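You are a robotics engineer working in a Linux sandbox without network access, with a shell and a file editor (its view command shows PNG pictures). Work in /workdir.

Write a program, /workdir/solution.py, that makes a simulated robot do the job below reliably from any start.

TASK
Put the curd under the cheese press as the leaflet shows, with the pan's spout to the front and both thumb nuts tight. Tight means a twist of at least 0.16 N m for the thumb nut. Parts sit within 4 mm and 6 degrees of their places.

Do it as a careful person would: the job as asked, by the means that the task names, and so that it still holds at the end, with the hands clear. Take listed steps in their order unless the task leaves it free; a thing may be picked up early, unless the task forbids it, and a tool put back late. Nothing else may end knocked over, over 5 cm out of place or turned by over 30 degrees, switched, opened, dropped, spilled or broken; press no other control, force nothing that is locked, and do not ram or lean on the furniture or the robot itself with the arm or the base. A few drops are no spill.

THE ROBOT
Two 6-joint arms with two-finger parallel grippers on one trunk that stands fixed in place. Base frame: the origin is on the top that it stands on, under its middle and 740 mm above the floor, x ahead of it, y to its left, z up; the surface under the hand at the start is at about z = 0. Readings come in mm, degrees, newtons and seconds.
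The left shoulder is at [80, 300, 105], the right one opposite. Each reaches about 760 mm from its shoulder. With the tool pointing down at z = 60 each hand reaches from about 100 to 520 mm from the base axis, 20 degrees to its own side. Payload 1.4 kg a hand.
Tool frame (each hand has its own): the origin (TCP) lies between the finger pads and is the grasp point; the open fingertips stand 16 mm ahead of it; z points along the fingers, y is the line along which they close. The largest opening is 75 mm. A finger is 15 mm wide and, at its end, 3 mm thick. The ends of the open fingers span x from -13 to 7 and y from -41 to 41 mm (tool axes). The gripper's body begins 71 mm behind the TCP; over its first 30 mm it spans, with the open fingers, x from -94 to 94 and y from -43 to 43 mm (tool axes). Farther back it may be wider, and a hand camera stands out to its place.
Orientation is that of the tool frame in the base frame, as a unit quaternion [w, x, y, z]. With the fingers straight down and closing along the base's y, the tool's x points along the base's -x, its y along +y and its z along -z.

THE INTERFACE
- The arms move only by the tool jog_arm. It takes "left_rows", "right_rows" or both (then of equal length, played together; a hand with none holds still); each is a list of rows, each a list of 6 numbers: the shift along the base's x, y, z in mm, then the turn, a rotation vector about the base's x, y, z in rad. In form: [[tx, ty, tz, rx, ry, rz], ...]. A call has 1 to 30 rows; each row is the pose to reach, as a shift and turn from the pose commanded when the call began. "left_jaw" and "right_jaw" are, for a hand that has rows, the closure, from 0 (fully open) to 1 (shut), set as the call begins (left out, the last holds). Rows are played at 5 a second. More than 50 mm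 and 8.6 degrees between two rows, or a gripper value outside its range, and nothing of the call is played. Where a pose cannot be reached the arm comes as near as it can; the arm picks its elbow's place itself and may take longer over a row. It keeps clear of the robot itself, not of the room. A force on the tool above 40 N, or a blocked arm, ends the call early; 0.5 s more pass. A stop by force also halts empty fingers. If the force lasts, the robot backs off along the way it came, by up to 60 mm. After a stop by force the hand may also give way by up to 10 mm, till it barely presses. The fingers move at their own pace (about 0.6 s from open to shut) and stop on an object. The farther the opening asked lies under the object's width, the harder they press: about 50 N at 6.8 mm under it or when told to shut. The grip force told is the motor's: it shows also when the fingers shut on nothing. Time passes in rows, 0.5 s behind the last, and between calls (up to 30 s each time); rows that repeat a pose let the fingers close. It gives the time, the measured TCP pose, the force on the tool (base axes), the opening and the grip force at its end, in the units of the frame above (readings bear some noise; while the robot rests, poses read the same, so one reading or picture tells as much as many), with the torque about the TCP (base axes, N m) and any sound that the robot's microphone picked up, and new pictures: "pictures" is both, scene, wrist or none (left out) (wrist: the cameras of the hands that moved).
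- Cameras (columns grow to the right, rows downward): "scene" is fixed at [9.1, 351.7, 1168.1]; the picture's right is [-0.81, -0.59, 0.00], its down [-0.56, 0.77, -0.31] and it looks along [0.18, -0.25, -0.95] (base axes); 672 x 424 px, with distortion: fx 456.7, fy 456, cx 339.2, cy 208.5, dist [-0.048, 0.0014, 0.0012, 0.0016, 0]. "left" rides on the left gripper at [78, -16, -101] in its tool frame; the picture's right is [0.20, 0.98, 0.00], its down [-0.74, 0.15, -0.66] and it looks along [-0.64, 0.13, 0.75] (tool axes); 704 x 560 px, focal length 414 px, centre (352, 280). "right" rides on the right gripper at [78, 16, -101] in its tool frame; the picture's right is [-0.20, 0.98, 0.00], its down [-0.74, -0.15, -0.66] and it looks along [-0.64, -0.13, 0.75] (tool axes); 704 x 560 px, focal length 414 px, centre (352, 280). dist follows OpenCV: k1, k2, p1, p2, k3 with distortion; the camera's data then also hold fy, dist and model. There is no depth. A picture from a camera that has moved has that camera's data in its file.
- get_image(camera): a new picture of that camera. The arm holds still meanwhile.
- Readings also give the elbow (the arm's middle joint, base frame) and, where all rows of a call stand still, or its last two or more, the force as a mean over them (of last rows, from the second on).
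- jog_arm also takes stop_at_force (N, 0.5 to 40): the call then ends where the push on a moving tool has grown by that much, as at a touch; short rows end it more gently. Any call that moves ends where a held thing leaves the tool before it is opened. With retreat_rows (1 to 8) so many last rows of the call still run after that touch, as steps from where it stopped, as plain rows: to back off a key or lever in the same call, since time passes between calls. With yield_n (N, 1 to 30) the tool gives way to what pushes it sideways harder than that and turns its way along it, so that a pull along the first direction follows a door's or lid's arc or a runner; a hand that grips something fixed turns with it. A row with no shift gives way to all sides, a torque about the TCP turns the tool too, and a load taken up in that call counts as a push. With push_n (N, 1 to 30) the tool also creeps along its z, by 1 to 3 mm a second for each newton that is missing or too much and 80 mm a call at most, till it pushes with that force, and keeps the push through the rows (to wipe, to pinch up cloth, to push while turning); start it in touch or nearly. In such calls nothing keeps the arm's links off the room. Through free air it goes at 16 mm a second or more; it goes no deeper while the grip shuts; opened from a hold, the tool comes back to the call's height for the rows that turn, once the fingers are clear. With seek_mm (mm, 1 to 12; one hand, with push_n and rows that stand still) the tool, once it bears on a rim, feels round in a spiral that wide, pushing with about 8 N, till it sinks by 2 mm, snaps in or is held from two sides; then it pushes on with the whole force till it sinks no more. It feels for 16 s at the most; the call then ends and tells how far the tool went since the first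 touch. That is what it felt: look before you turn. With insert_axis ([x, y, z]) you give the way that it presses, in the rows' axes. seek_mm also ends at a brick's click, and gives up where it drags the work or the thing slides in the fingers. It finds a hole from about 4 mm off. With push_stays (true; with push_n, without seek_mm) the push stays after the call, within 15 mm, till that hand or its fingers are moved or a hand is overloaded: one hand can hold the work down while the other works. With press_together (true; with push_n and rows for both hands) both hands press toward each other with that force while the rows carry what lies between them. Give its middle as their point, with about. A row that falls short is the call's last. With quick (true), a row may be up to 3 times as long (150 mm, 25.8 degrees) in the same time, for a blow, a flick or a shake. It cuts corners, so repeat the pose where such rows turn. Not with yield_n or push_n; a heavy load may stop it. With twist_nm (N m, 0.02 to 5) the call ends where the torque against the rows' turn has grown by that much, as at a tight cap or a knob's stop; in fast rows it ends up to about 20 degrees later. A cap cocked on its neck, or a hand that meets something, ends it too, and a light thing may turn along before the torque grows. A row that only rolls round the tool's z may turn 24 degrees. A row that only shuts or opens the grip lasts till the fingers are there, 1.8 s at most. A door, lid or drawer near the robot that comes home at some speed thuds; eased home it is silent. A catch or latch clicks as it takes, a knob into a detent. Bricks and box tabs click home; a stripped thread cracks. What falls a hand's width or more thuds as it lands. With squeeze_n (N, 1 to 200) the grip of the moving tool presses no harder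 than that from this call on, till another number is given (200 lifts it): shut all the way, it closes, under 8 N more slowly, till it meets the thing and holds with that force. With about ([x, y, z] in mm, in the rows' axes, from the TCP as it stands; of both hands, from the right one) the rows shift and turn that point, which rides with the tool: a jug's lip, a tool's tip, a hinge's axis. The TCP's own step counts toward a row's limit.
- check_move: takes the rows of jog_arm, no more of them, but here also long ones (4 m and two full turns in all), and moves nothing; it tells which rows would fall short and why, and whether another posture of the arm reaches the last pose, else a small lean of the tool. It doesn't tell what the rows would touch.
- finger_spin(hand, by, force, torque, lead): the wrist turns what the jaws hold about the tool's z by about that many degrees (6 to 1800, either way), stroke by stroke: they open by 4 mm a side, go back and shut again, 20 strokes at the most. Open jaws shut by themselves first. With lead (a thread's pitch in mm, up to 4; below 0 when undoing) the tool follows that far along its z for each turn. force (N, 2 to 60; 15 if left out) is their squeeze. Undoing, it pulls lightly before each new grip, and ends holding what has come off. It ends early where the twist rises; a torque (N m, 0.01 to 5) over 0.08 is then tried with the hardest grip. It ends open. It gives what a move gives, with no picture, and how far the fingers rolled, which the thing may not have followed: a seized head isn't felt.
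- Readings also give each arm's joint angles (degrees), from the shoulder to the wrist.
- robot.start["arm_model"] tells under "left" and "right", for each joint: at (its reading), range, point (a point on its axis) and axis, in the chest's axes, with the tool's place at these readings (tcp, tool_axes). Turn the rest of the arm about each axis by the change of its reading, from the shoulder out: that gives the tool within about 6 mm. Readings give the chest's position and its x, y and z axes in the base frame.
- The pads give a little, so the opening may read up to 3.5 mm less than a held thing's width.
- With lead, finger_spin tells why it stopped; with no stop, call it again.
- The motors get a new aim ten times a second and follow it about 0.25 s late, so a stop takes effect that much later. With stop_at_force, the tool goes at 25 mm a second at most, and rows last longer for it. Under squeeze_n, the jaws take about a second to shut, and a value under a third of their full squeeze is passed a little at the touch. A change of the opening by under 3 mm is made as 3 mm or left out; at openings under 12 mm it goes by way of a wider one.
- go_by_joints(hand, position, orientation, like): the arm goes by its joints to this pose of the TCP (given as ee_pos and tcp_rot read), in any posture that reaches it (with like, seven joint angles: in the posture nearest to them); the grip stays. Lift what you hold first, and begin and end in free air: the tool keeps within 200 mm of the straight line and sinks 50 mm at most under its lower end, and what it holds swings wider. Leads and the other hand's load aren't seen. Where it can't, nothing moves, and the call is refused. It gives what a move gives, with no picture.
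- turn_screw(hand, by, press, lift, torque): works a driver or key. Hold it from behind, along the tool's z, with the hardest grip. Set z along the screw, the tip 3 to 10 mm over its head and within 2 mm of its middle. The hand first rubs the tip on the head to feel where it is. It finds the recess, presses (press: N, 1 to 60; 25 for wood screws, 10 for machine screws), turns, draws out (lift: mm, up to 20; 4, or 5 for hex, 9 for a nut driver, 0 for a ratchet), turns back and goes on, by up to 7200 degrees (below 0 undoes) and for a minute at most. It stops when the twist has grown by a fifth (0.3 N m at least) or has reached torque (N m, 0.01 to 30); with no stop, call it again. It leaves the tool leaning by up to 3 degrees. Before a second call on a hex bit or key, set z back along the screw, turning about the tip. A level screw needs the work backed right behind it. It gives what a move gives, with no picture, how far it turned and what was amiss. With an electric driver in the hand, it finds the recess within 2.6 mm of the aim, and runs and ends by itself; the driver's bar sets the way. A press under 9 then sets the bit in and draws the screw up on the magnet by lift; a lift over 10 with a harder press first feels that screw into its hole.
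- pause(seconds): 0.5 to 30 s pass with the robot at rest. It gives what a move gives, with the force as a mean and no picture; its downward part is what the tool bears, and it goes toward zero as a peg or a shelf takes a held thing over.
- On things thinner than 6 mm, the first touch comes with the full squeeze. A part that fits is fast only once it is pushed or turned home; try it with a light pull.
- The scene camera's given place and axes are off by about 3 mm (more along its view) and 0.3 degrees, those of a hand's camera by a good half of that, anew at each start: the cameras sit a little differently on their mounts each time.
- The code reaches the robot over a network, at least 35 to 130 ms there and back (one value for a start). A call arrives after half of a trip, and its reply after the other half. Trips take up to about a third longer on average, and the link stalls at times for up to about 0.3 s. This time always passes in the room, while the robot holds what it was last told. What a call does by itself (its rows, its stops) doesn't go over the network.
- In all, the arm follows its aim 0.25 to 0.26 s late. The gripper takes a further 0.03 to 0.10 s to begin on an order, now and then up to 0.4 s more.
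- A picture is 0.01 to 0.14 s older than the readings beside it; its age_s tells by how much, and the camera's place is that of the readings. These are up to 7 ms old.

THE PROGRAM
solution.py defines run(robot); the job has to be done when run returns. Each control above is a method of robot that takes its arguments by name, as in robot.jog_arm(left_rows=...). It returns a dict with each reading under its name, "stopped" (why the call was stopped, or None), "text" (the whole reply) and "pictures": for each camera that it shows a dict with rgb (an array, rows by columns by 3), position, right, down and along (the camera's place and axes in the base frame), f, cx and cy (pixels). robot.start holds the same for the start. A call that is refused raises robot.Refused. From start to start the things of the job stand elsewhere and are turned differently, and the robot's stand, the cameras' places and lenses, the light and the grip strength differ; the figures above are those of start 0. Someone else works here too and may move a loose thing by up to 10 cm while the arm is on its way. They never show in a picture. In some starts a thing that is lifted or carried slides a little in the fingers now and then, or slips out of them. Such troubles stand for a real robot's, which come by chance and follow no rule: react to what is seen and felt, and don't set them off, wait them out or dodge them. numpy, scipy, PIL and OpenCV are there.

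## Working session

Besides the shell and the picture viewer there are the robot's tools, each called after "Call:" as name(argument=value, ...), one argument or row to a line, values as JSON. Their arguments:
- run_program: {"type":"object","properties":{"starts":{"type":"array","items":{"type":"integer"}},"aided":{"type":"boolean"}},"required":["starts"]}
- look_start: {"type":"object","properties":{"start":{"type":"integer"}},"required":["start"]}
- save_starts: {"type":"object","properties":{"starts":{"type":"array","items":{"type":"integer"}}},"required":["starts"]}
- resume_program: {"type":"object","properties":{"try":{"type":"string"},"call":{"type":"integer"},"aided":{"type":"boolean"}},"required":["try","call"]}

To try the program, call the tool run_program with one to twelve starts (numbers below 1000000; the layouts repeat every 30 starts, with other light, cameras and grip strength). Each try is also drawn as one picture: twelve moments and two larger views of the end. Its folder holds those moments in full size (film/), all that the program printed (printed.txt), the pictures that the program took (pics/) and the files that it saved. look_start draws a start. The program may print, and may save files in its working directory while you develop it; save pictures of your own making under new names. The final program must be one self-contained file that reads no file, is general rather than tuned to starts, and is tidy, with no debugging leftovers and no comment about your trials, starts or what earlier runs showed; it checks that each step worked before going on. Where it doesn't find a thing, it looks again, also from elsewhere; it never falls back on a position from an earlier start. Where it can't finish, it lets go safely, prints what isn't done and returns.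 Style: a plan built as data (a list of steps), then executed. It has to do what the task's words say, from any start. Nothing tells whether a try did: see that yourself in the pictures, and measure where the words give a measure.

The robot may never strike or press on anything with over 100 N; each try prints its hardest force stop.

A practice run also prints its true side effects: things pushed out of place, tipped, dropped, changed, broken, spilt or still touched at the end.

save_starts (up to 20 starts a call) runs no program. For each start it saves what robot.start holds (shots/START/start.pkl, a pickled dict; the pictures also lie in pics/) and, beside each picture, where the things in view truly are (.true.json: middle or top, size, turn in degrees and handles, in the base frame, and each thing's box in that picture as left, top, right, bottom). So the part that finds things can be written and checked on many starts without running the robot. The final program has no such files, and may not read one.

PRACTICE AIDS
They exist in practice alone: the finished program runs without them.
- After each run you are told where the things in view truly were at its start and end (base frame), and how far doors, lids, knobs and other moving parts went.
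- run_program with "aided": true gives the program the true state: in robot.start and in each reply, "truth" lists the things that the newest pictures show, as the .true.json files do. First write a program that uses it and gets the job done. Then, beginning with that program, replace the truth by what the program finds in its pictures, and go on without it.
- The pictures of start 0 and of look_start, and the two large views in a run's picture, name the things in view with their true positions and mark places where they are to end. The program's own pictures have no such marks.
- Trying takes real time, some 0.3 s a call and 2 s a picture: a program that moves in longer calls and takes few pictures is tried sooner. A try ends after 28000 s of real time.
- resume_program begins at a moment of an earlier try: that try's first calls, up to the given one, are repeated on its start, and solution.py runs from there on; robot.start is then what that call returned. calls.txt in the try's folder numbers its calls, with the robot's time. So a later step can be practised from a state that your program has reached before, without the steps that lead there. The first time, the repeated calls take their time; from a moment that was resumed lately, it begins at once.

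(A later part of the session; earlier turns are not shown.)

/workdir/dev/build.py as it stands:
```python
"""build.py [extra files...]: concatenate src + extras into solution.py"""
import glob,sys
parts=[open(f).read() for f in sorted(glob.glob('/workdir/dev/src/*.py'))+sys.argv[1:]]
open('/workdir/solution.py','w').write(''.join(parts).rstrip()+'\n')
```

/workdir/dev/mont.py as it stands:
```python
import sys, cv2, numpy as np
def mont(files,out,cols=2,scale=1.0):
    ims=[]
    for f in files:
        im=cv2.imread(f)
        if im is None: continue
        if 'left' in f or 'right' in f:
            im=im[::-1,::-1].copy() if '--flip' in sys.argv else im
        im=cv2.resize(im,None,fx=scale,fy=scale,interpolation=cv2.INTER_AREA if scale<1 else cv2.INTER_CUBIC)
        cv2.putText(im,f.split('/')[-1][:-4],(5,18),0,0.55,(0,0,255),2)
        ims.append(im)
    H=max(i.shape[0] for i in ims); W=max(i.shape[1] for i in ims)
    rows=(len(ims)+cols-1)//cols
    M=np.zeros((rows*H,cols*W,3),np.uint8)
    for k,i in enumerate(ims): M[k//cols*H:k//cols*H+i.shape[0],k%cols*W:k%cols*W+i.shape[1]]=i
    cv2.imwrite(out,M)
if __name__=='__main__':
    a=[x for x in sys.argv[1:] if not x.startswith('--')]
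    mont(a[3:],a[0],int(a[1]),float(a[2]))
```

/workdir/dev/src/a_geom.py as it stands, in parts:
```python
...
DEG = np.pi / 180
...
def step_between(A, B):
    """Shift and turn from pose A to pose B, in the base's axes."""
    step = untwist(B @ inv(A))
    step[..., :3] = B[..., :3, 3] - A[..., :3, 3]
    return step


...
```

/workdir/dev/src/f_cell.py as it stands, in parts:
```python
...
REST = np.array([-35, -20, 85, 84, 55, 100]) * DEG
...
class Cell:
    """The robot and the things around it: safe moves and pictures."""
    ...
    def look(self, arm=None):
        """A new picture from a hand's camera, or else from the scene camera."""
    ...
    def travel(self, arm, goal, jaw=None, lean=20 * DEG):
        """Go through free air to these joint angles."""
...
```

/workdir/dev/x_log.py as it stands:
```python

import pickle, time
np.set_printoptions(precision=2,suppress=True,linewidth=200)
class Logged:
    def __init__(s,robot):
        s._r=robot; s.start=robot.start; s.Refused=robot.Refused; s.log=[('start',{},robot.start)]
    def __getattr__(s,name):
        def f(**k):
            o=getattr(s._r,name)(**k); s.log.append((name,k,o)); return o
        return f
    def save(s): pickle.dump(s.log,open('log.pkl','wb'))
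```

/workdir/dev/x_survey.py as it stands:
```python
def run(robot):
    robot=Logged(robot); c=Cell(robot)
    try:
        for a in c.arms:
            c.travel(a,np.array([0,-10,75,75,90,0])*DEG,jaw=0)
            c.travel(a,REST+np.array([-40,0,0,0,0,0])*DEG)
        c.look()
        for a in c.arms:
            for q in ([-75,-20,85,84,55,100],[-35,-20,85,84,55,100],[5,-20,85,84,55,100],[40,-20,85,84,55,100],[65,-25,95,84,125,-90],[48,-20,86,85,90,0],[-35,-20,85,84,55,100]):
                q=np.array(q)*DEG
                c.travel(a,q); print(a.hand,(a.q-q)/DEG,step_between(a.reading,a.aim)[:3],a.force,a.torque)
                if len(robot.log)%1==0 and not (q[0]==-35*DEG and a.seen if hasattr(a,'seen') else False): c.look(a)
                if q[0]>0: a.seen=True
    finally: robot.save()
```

Call:
run_program(
  starts=[1,19],
)

```text
start 1: the program ran to its end; ended at 73 s after 33 calls; force stops 0; side effects: none; picture: runs/009_start1/film.png
truly, at the start (base frame, mm): whey pan middle [288.0, 235.0, 10.0], turned -159.0 degrees; curd mould middle [460.0, -66.0, 41.0], turned -126.0 degrees; wooden follower middle [375.0, -236.0, 32.0], turned 63.0 degrees; cross bar middle [525.0, 180.0, 10.0], turned -3.0 degrees; coil spring middle [476.0, -423.0, 15.0], turned 23.0 degrees; coil spring middle [144.0, -239.0, 15.0], turned 102.0 degrees; thumb nut middle [188.0, 388.0, 7.0], turned 61.0 degrees; thumb nut middle [405.0, 332.0, 7.0], turned 85.0 degrees; leaflet middle [655.0, -145.0, 133.0], turned -88.0 degrees
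truly, at the end (base frame, mm): whey pan middle [288.0, 235.0, 10.0], turned -159.0 degrees; curd mould middle [460.0, -66.0, 41.0], turned -126.0 degrees; wooden follower middle [375.0, -236.0, 32.0], turned 63.0 degrees; cross bar middle [525.0, 180.0, 10.0], turned -3.0 degrees; coil spring middle [476.0, -423.0, 15.0], turned 23.0 degrees; coil spring middle [144.0, -239.0, 15.0], turned 102.0 degrees; thumb nut middle [188.0, 388.0, 7.0], turned 61.0 degrees; thumb nut middle [405.0, 332.0, 7.0], turned 85.0 degrees
left [-0.15  0.14  0.18  0.06 -0.03  0.16] [ 0.33 -0.99  1.45] [-0.2  0.9  0.1] [-0.02  0.   -0.02]
left [-0.04 -0.04  0.27 -0.46 -0.11  0.16] [-0.97 -0.63  0.15] [ 0.6  0.2 -0.7] [0.01 0.02 0.03]
left [-0.23  0.22 -0.51  0.56 -0.12 -0.39] [ 0.38 -0.69 -0.95] [-0.2  0.6 -0.2] [ 0.   -0.01 -0.02]
left [ 0.13  0.43 -0.55 -0.02 -0.1   0.39] [-0.89  1.65 -1.65] [-0.1 -0.1 -0.4] [-0.01 -0.02 -0.01]
left [ 0.5  -0.21  0.33  0.26 -0.21  0.73] [2.29 0.13 2.09] [0.2 0.7 1.2] [-0.02  0.    0.02]
left [ 0.18  0.24 -0.1   0.14  0.29 -0.53] [-0.64 -0.19  0.45] [0.4 0.3 0.1] [ 0.01 -0.02 -0.04]
left [ 0.61 -0.61  0.56 -0.47  0.44  0.63] [0.63 2.27 0.55] [-0.3  0.  -0.7] [0.02 0.   0.  ]
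right [-0.16  0.22 -0.34  0.32 -0.19 -0.12] [ 0.23  0.19 -0.75] [-0.5  0.9 -0.3] [-0.01  0.    0.01]
right [ 0.16 -0.53  0.54  0.11  0.01  0.26] [ 1.93 -2.07  1.05] [-0.3 -0.4 -0.7] [0.   0.01 0.04]
right [-0.39  0.64 -0.46  0.38 -0.23 -0.34] [-2.22  0.89  0.25] [ 0.  -0.5 -0.1] [0.01 0.02 0.  ]
right [-0.05 -0.27 -0.2  -0.02 -0.01  0.19] [ 0.61  0.75 -2.15] [ 0.5 -0.9  1.4] [0.   0.   0.02]
right [ 0.15 -0.13  0.38 -0.46 -0.14  0.24] [ 0.29 -1.23  1.29] [-0.4 -0.3 -0.1] [0.02 0.   0.03]
right [-0.79  0.08  0.24  0.11 -0.43 -1.58] [-1.74  2.29  1.55] [ 0.4  0.5 -0.2] [-0.02  0.01  0.02]
right [ 0.53 -0.41  0.08  0.16  0.55  0.73] [ 1.33 -2.07  0.05] [ 0.9  0.6 -0.9] [-0.01  0.   -0.02]

start 19: the program ran to its end; ended at 72 s after 33 calls; force stops 0; side effects: none; picture: runs/009_start19/film.png
truly, at the start (base frame, mm): whey pan middle [279.0, 124.0, 10.0], turned -113.0 degrees; curd mould middle [116.0, -476.0, 41.0], turned 152.0 degrees; wooden follower middle [407.0, -335.0, 32.0], turned -144.0 degrees; cross bar middle [484.0, 89.0, 10.0], turned -95.0 degrees; coil spring middle [419.0, -145.0, 15.0], turned -123.0 degrees; coil spring middle [254.0, -510.0, 15.0], turned 97.0 degrees; thumb nut middle [269.0, 250.0, 7.0], turned 121.0 degrees; thumb nut middle [375.0, 284.0, 7.0], turned 83.0 degrees; leaflet middle [609.0, -264.0, 133.0], turned -93.0 degrees
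truly, at the end (base frame, mm): whey pan middle [279.0, 124.0, 10.0], turned -113.0 degrees; curd mould middle [116.0, -476.0, 41.0], turned 152.0 degrees; wooden follower middle [407.0, -335.0, 32.0], turned -144.0 degrees; cross bar middle [484.0, 89.0, 10.0], turned -95.0 degrees; coil spring middle [419.0, -145.0, 15.0], turned -123.0 degrees; coil spring middle [254.0, -510.0, 15.0], turned 97.0 degrees; thumb nut middle [269.0, 250.0, 7.0], turned 121.0 degrees; leaflet middle [609.0, -264.0, 133.0], turned -93.0 degrees
left [ 0.03  0.2  -0.36  0.55  0.24  0.14] [0.43 0.21 0.25] [ 0.6 -0.2 -0.9] [-0.03 -0.01  0.  ]
left [-0.16 -0.62  0.99 -0.65 -0.39  0.25] [0.63 0.57 0.95] [-1.3 -0.1 -0.5] [0.03 0.01 0.03]
left [-0.36  0.27 -0.53  0.48 -0.52 -0.38] [ 0.18 -0.39 -1.85] [-0.3 -0.3  0.2] [ 0.01 -0.02  0.  ]
left [-0.06  0.1   0.05  0.09  0.14 -0.22] [-0.59 -0.15  1.15] [ 1.   1.  -0.8] [-0.01  0.01  0.01]
left [-0.08  0.34 -0.6   0.31 -0.51  0.5 ] [ 0.39  0.83 -0.31] [-0.2  0.   0.2] [-0.03  0.01  0.01]
left [ 0.11  0.39 -0.08  0.65  0.01 -0.85] [ 0.66 -1.19  1.75] [ 0.4  0.4 -0.5] [ 0.01 -0.03  0.01]
left [ 0.59  0.33 -0.77  0.19  0.91  0.48] [-1.07 -0.13 -0.85] [ 0.6 -0.9 -0.7] [ 0.01 -0.01  0.04]
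right [-0.15  0.08 -0.54  0.43  0.03  0.27] [ 0.73 -0.11 -1.75] [ 0.3 -0.2 -0.6] [ 0.03 -0.03 -0.04]
right [-0.56  0.36 -0.01  0.48 -0.69 -0.66] [0.23 0.83 0.95] [ 1.  -0.3  0.6] [ 0.    0.01 -0.02]
right [ 0.45  0.02  0.14 -0.29  0.18  0.25] [-0.12 -1.41  0.55] [ 0.   0.3 -1. ] [-0.01 -0.02  0.02]
right [-0.21 -0.22  0.04  0.09 -0.03 -0.15] [ 0.21  1.15 -0.45] [ 0.4 -0.1  0.7] [0.   0.01 0.04]
right [-0.04  0.1   0.19 -0.4  -0.06  0.06] [-0.61 -1.23  0.89] [ 0.3 -0.5 -0.2] [0.02 0.   0.06]
right [-0.25  0.19 -0.33  0.47 -0.   -0.62] [-0.44  1.59 -0.35] [ 0.4 -0.4 -0.5] [ 0.   -0.02  0.  ]
right [ 0.54 -0.26  0.09 -0.08  0.75  0.59] [ 0.33 -0.97  0.65] [-0.5  0.7 -1.1] [-0.01  0.01 -0.01]
```

```bash
cd /workdir/dev; sed -i 's/; print(a.hand,(a.q-q).*$/; E.append(np.r_[step_between(a.reading,a.aim)[:3],a.force])/; s/robot=Logged(robot); c=Cell(robot)/robot=Logged(robot); c=Cell(robot); E=[]/; s/finally: robot.save()/finally: robot.save(); print(np.mean(E,0),np.std(E,0))/' x_survey.py; python build.py x_log.py x_survey.py; python mont.py m0.png 4 0.65 ../runs/009_start19/pics/*.png; ls ../runs/009_start19/pics/ | head -40
```

```text
000_left.json
000_left.png
000_right.json
000_right.png
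000_scene.json
000_scene.png
007_scene.json
007_scene.png
009_left.json
009_left.png
011_left.json
011_left.png
014_left.json
014_left.png
016_left.json
016_left.png
020_left.json
020_left.png
023_left.json
023_left.png
027_right.json
027_right.png
029_right.json
029_right.png
032_right.json
032_right.png
034_right.json
034_right.png
038_right.json
038_right.png
041_right.json
041_right.png
```

View /workdir/dev/m0.png

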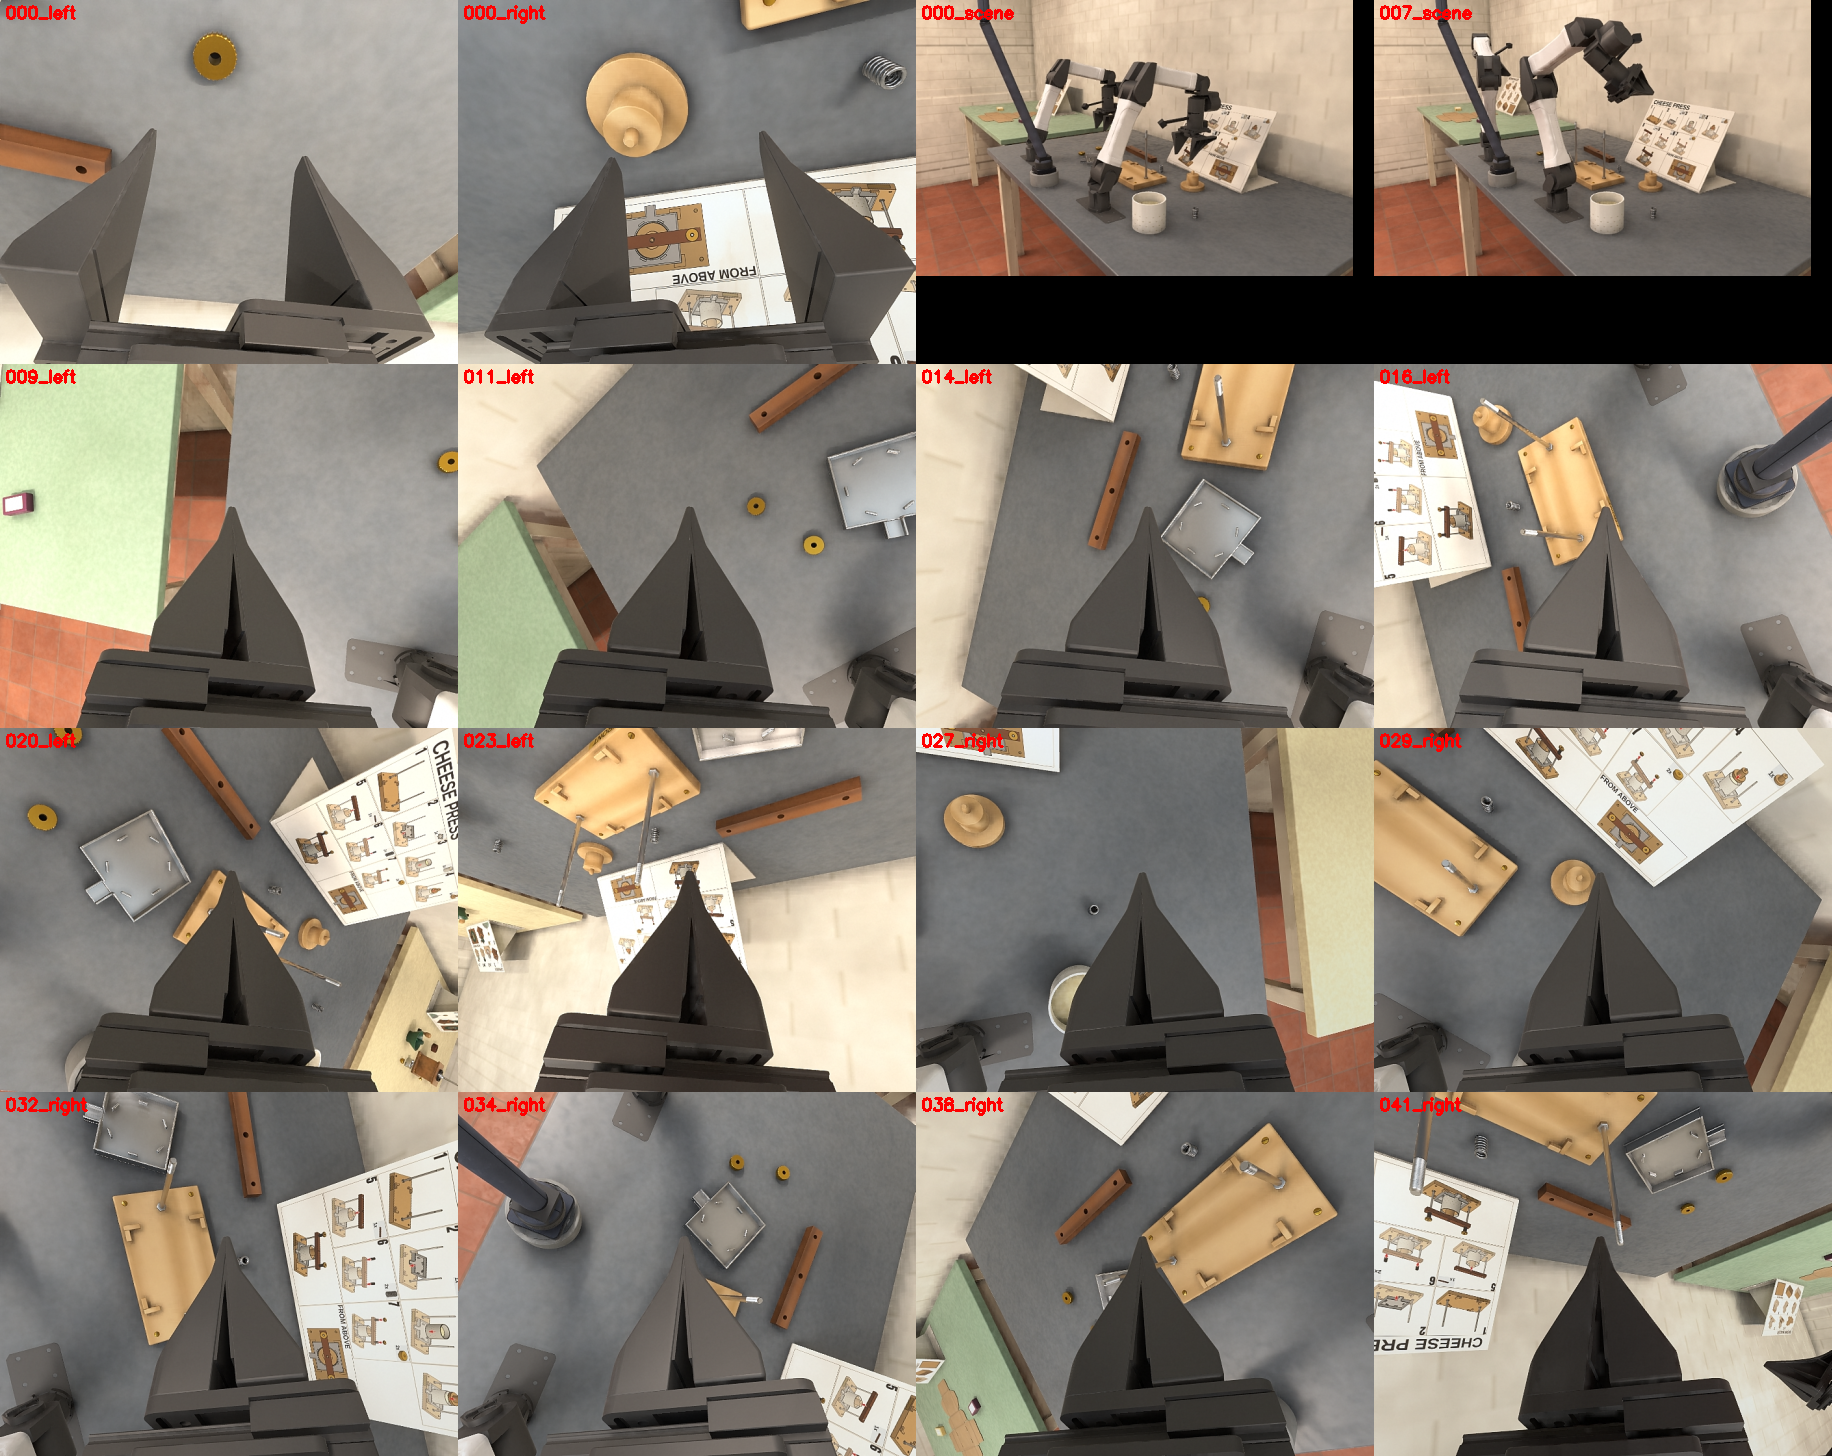

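```bash
cd /workdir/dev; cat > x_survey.py <<'E'
def run(robot):
    robot=Logged(robot); c=Cell(robot); E=[]
    try:
        for a in c.arms:
            c.travel(a,np.array([0,-10,75,75,90,0])*DEG,jaw=0)
            c.travel(a,REST+np.array([-40,0,0,0,0,0])*DEG)
        c.look()
        for a in c.arms:
            for q in [[j,-20,85,84,55,100] for j in (-75,-47,-19,9,37)]+[[48,-20,86,85,90,0],[80,-25,95,84,125,-90]]:
                q=np.array(q)*DEG
                c.travel(a,q); E.append(np.r_[step_between(a.reading,a.aim)[:3],a.force]); c.look(a)
            c.travel(a,REST)
    finally: robot.save(); print(np.mean(E,0),np.std(E,0))
E
python build.py x_log.py x_survey.py; rm -rf ../runs/009*
```

```text
(no output)
```

Call:
run_program(
  starts=[0,1,2,3,4,5,6,7,8,9],
)

```text
start 0: the program ran to its end; ended at 78 s after 37 calls; force stops 0; side effects: none; picture: runs/010_start0/film.png
truly, at the start (base frame, mm): whey pan middle [357.0, 241.0, 10.0], turned -58.0 degrees; curd mould middle [451.0, -131.0, 41.0], turned -114.0 degrees; wooden follower middle [467.0, -289.0, 32.0], turned 40.0 degrees; cross bar middle [406.0, 459.0, 10.0], turned 156.0 degrees; coil spring middle [155.0, -105.0, 15.0], turned -171.0 degrees; coil spring middle [262.0, -212.0, 15.0], turned -6.0 degrees; thumb nut middle [213.0, 364.0, 7.0], turned 73.0 degrees; thumb nut middle [338.0, 365.0, 7.0], turned 90.0 degrees; leaflet middle [642.0, 8.0, 133.0], turned -87.0 degrees
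truly, at the end (base frame, mm): whey pan middle [357.0, 241.0, 10.0], turned -58.0 degrees; curd mould middle [451.0, -131.0, 41.0], turned -114.0 degrees; wooden follower middle [467.0, -289.0, 32.0], turned 40.0 degrees; cross bar middle [406.0, 459.0, 10.0], turned 156.0 degrees; coil spring middle [155.0, -105.0, 15.0], turned -171.0 degrees; coil spring middle [262.0, -212.0, 15.0], turned -6.0 degrees
[ 0.13 -0.08  0.02 -0.04 -0.24  0.41] [0.66 1.18 0.82 0.52 0.5  0.55]

start 1: the program ran to its end; ended at 77 s after 37 calls; force stops 0; side effects: none; picture: runs/010_start1/film.png
truly, at the start (base frame, mm): whey pan middle [288.0, 235.0, 10.0], turned -159.0 degrees; curd mould middle [460.0, -66.0, 41.0], turned -126.0 degrees; wooden follower middle [375.0, -236.0, 32.0], turned 63.0 degrees; cross bar middle [525.0, 180.0, 10.0], turned -3.0 degrees; coil spring middle [476.0, -423.0, 15.0], turned 23.0 degrees; coil spring middle [144.0, -239.0, 15.0], turned 102.0 degrees; thumb nut middle [188.0, 388.0, 7.0], turned 61.0 degrees; thumb nut middle [405.0, 332.0, 7.0], turned 85.0 degrees; leaflet middle [655.0, -145.0, 133.0], turned -88.0 degrees
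truly, at the end (base frame, mm): whey pan middle [288.0, 235.0, 10.0], turned -159.0 degrees; curd mould middle [460.0, -66.0, 41.0], turned -126.0 degrees; wooden follower middle [375.0, -236.0, 32.0], turned 63.0 degrees; cross bar middle [525.0, 180.0, 10.0], turned -3.0 degrees; coil spring middle [476.0, -423.0, 15.0], turned 23.0 degrees; coil spring middle [144.0, -239.0, 15.0], turned 102.0 degrees; thumb nut middle [188.0, 388.0, 7.0], turned 61.0 degrees; thumb nut middle [405.0, 332.0, 7.0], turned 85.0 degrees
[ 0.16 -0.08  0.21  0.11  0.01 -0.09] [0.9  0.9  1.23 0.59 0.5  0.78]

start 2: the program ran to its end; ended at 77 s after 37 calls; force stops 0; side effects: none; picture: runs/010_start2/film.png
truly, at the start (base frame, mm): whey pan middle [284.0, 178.0, 10.0], turned 3.0 degrees; curd mould middle [249.0, -252.0, 41.0], turned 0.0 degrees; wooden follower middle [459.0, -58.0, 32.0], turned -162.0 degrees; cross bar middle [373.0, 300.0, 10.0], turned 7.0 degrees; coil spring middle [341.0, -240.0, 15.0], turned 141.0 degrees; coil spring middle [368.0, -308.0, 15.0], turned -15.0 degrees; thumb nut middle [192.0, 365.0, 7.0], turned 111.0 degrees; thumb nut middle [255.0, 411.0, 7.0], turned 86.0 degrees; leaflet middle [632.0, -179.0, 133.0], turned -88.0 degrees
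truly, at the end (base frame, mm): whey pan middle [284.0, 178.0, 10.0], turned 3.0 degrees; curd mould middle [249.0, -252.0, 41.0], turned 0.0 degrees; wooden follower middle [459.0, -58.0, 32.0], turned -162.0 degrees; cross bar middle [373.0, 300.0, 10.0], turned 7.0 degrees; coil spring middle [341.0, -240.0, 15.0], turned 141.0 degrees; coil spring middle [368.0, -308.0, 15.0], turned -15.0 degrees; thumb nut middle [192.0, 365.0, 7.0], turned 111.0 degrees; thumb nut middle [255.0, 411.0, 7.0], turned 86.0 degrees; leaflet middle [632.0, -179.0, 133.0], turned -88.0 degrees
[-0.01  0.03  0.11  0.19 -0.05  0.05] [0.77 1.01 0.87 0.44 0.43 0.47]

start 3: the program ran to its end; ended at 76 s after 37 calls; force stops 0; side effects: none; picture: runs/010_start3/film.png
truly, at the start (base frame, mm): whey pan middle [253.0, 329.0, 10.0], turned -100.0 degrees; curd mould middle [239.0, -318.0, 41.0], turned -176.0 degrees; wooden follower middle [507.0, -274.0, 32.0], turned -11.0 degrees; cross bar middle [440.0, 175.0, 10.0], turned -69.0 degrees; coil spring middle [401.0, -5.0, 15.0], turned 36.0 degrees; coil spring middle [132.0, -31.0, 15.0], turned -33.0 degrees; thumb nut middle [155.0, 480.0, 7.0], turned 72.0 degrees; thumb nut middle [301.0, 443.0, 7.0], turned 149.0 degrees; leaflet middle [636.0, 117.0, 133.0], turned -82.0 degrees
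truly, at the end (base frame, mm): whey pan middle [253.0, 329.0, 10.0], turned -100.0 degrees; curd mould middle [239.0, -318.0, 41.0], turned -176.0 degrees; wooden follower middle [507.0, -274.0, 32.0], turned -11.0 degrees; cross bar middle [440.0, 175.0, 10.0], turned -69.0 degrees; coil spring middle [401.0, -5.0, 15.0], turned 36.0 degrees; coil spring middle [132.0, -31.0, 15.0], turned -33.0 degrees; thumb nut middle [155.0, 480.0, 7.0], turned 72.0 degrees
[ 0.02  0.04  0.09  0.23 -0.07  0.09] [0.52 0.75 0.88 0.39 0.68 0.52]

start 4: the program ran to its end; ended at 79 s after 37 calls; force stops 0; side effects: none; picture: runs/010_start4/film.png
truly, at the start (base frame, mm): whey pan middle [240.0, 330.0, 10.0], turned -121.0 degrees; curd mould middle [218.0, -179.0, 41.0], turned 84.0 degrees; wooden follower middle [497.0, -308.0, 32.0], turned -139.0 degrees; cross bar middle [452.0, 353.0, 10.0], turned -87.0 degrees; coil spring middle [392.0, -85.0, 15.0], turned 28.0 degrees; coil spring middle [356.0, 54.0, 15.0], turned 96.0 degrees; thumb nut middle [132.0, 489.0, 7.0], turned 117.0 degrees; thumb nut middle [256.0, 503.0, 7.0], turned 110.0 degrees; leaflet middle [596.0, 22.0, 133.0], turned -92.0 degrees
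truly, at the end (base frame, mm): whey pan middle [240.0, 330.0, 10.0], turned -121.0 degrees; curd mould middle [218.0, -179.0, 41.0], turned 84.0 degrees; wooden follower middle [497.0, -308.0, 32.0], turned -139.0 degrees; cross bar middle [452.0, 353.0, 10.0], turned -87.0 degrees; coil spring middle [392.0, -85.0, 15.0], turned 28.0 degrees; coil spring middle [356.0, 54.0, 15.0], turned 96.0 degrees; thumb nut middle [132.0, 489.0, 7.0], turned 117.0 degrees
[ 0.05  0.04 -0.02  0.09 -0.18  0.16] [0.69 0.96 1.58 0.58 0.42 0.67]

start 5: the program ran to its end; ended at 77 s after 37 calls; force stops 0; side effects: none; picture: runs/010_start5/film.png
truly, at the start (base frame, mm): whey pan middle [247.0, 109.0, 10.0], turned 172.0 degrees; curd mould middle [314.0, -378.0, 41.0], turned 115.0 degrees; wooden follower middle [458.0, -354.0, 32.0], turned 98.0 degrees; cross bar middle [291.0, 376.0, 10.0], turned -164.0 degrees; coil spring middle [259.0, -269.0, 15.0], turned 35.0 degrees; coil spring middle [203.0, -372.0, 15.0], turned -9.0 degrees; thumb nut middle [381.0, 250.0, 7.0], turned 111.0 degrees; thumb nut middle [325.0, 237.0, 7.0], turned 73.0 degrees; leaflet middle [538.0, -59.0, 133.0], turned -91.0 degrees
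truly, at the end (base frame, mm): whey pan middle [247.0, 109.0, 10.0], turned 172.0 degrees; curd mould middle [314.0, -378.0, 41.0], turned 115.0 degrees; wooden follower middle [458.0, -354.0, 32.0], turned 98.0 degrees; cross bar middle [291.0, 376.0, 10.0], turned -164.0 degrees; coil spring middle [259.0, -269.0, 15.0], turned 35.0 degrees; coil spring middle [203.0, -372.0, 15.0], turned -9.0 degrees; thumb nut middle [381.0, 250.0, 7.0], turned 111.0 degrees; thumb nut middle [325.0, 237.0, 7.0], turned 73.0 degrees; leaflet middle [538.0, -59.0, 133.0], turned -91.0 degrees
[-0.05  0.    0.1   0.04  0.04  0.04] [0.72 1.19 1.11 0.48 0.64 0.78]

start 6: the program ran to its end; ended at 79 s after 37 calls; force stops 0; side effects: none; picture: runs/010_start6/film.png
truly, at the start (base frame, mm): whey pan middle [353.0, 225.0, 10.0], turned 9.0 degrees; curd mould middle [434.0, -288.0, 41.0], turned -105.0 degrees; wooden follower middle [213.0, -244.0, 32.0], turned -39.0 degrees; cross bar middle [489.0, 145.0, 10.0], turned 81.0 degrees; coil spring middle [173.0, -57.0, 15.0], turned -180.0 degrees; coil spring middle [317.0, -327.0, 15.0], turned -124.0 degrees; thumb nut middle [139.0, 234.0, 7.0], turned 90.0 degrees; thumb nut middle [291.0, 384.0, 7.0], turned 131.0 degrees; leaflet middle [649.0, -7.0, 133.0], turned -90.0 degrees
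truly, at the end (base frame, mm): whey pan middle [353.0, 225.0, 10.0], turned 9.0 degrees; curd mould middle [434.0, -288.0, 41.0], turned -105.0 degrees; wooden follower middle [213.0, -244.0, 32.0], turned -39.0 degrees; cross bar middle [489.0, 145.0, 10.0], turned 81.0 degrees; coil spring middle [173.0, -57.0, 15.0], turned -180.0 degrees; coil spring middle [317.0, -327.0, 15.0], turned -124.0 degrees; thumb nut middle [139.0, 234.0, 7.0], turned 90.0 degrees; thumb nut middle [291.0, 384.0, 7.0], turned 131.0 degrees
[ 0.03  0.    0.15 -0.04  0.21  0.21] [0.91 1.25 1.38 0.46 0.24 0.43]

start 7: the program ran to its end; ended at 76 s after 37 calls; force stops 0; side effects: none; picture: runs/010_start7/film.png
truly, at the start (base frame, mm): whey pan middle [169.0, 85.0, 10.0], turned -56.0 degrees; curd mould middle [259.0, -367.0, 41.0], turned -158.0 degrees; wooden follower middle [418.0, -331.0, 32.0], turned -17.0 degrees; cross bar middle [412.0, 181.0, 10.0], turned 106.0 degrees; coil spring middle [456.0, -413.0, 15.0], turned 167.0 degrees; coil spring middle [208.0, -451.0, 15.0], turned -178.0 degrees; thumb nut middle [162.0, 228.0, 7.0], turned 124.0 degrees; thumb nut middle [256.0, 221.0, 7.0], turned 94.0 degrees; leaflet middle [600.0, -165.0, 133.0], turned -89.0 degrees
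truly, at the end (base frame, mm): whey pan middle [169.0, 85.0, 10.0], turned -56.0 degrees; curd mould middle [259.0, -367.0, 41.0], turned -158.0 degrees; wooden follower middle [418.0, -331.0, 32.0], turned -17.0 degrees; cross bar middle [412.0, 181.0, 10.0], turned 106.0 degrees; coil spring middle [456.0, -413.0, 15.0], turned 167.0 degrees; coil spring middle [208.0, -451.0, 15.0], turned -178.0 degrees; thumb nut middle [162.0, 228.0, 7.0], turned 124.0 degrees; thumb nut middle [256.0, 221.0, 7.0], turned 94.0 degrees; leaflet middle [600.0, -165.0, 133.0], turned -89.0 degrees
[-0.04 -0.08 -0.05  0.23 -0.05  0.11] [1.49 1.1  0.81 0.58 0.43 0.47]

start 8: the program ran to its end; ended at 77 s after 37 calls; force stops 0; side effects: none; picture: runs/010_start8/film.png
truly, at the start (base frame, mm): whey pan middle [234.0, 299.0, 10.0], turned -112.0 degrees; curd mould middle [265.0, -201.0, 41.0], turned 62.0 degrees; wooden follower middle [429.0, -389.0, 32.0], turned -146.0 degrees; cross bar middle [446.0, 357.0, 10.0], turned 84.0 degrees; coil spring middle [66.0, -172.0, 15.0], turned -57.0 degrees; coil spring middle [319.0, -365.0, 15.0], turned 3.0 degrees; thumb nut middle [337.0, 461.0, 7.0], turned 17.0 degrees; thumb nut middle [374.0, 317.0, 7.0], turned 80.0 degrees; leaflet middle [513.0, -28.0, 133.0], turned -95.0 degrees
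truly, at the end (base frame, mm): whey pan middle [234.0, 299.0, 10.0], turned -112.0 degrees; curd mould middle [265.0, -201.0, 41.0], turned 62.0 degrees; wooden follower middle [429.0, -389.0, 32.0], turned -146.0 degrees; cross bar middle [446.0, 357.0, 10.0], turned 84.0 degrees; coil spring middle [66.0, -172.0, 15.0], turned -57.0 degrees; coil spring middle [319.0, -365.0, 15.0], turned 3.0 degrees; thumb nut middle [374.0, 317.0, 7.0], turned 80.0 degrees; leaflet middle [513.0, -28.0, 133.0], turned -95.0 degrees
[-0.05 -0.14 -0.05  0.33  0.14  0.1 ] [1.27 0.89 0.5  0.33 0.54 0.77]

start 9: the program ran to its end; ended at 77 s after 37 calls; force stops 0; side effects: none; picture: runs/010_start9/film.png
truly, at the start (base frame, mm): whey pan middle [229.0, 145.0, 10.0], turned 16.0 degrees; curd mould middle [324.0, -594.0, 41.0], turned -121.0 degrees; wooden follower middle [449.0, -278.0, 32.0], turned -69.0 degrees; cross bar middle [452.0, 87.0, 10.0], turned -68.0 degrees; coil spring middle [368.0, -264.0, 15.0], turned -73.0 degrees; thumb nut middle [266.0, 334.0, 7.0], turned 73.0 degrees; thumb nut middle [271.0, 267.0, 7.0], turned -80.0 degrees; leaflet middle [636.0, -108.0, 133.0], turned -88.0 degrees
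truly, at the end (base frame, mm): whey pan middle [229.0, 145.0, 10.0], turned 16.0 degrees; curd mould middle [324.0, -594.0, 41.0], turned -121.0 degrees; wooden follower middle [449.0, -278.0, 32.0], turned -69.0 degrees; cross bar middle [452.0, 87.0, 10.0], turned -68.0 degrees; coil spring middle [368.0, -264.0, 15.0], turned -73.0 degrees; coil spring middle [200.0, -360.0, 15.0], turned 173.0 degrees; thumb nut middle [266.0, 334.0, 7.0], turned 73.0 degrees; thumb nut middle [271.0, 267.0, 7.0], turned -80.0 degrees
[-0.    0.04  0.    0.26 -0.07  0.07] [0.75 0.94 0.83 0.63 0.54 0.65]
```

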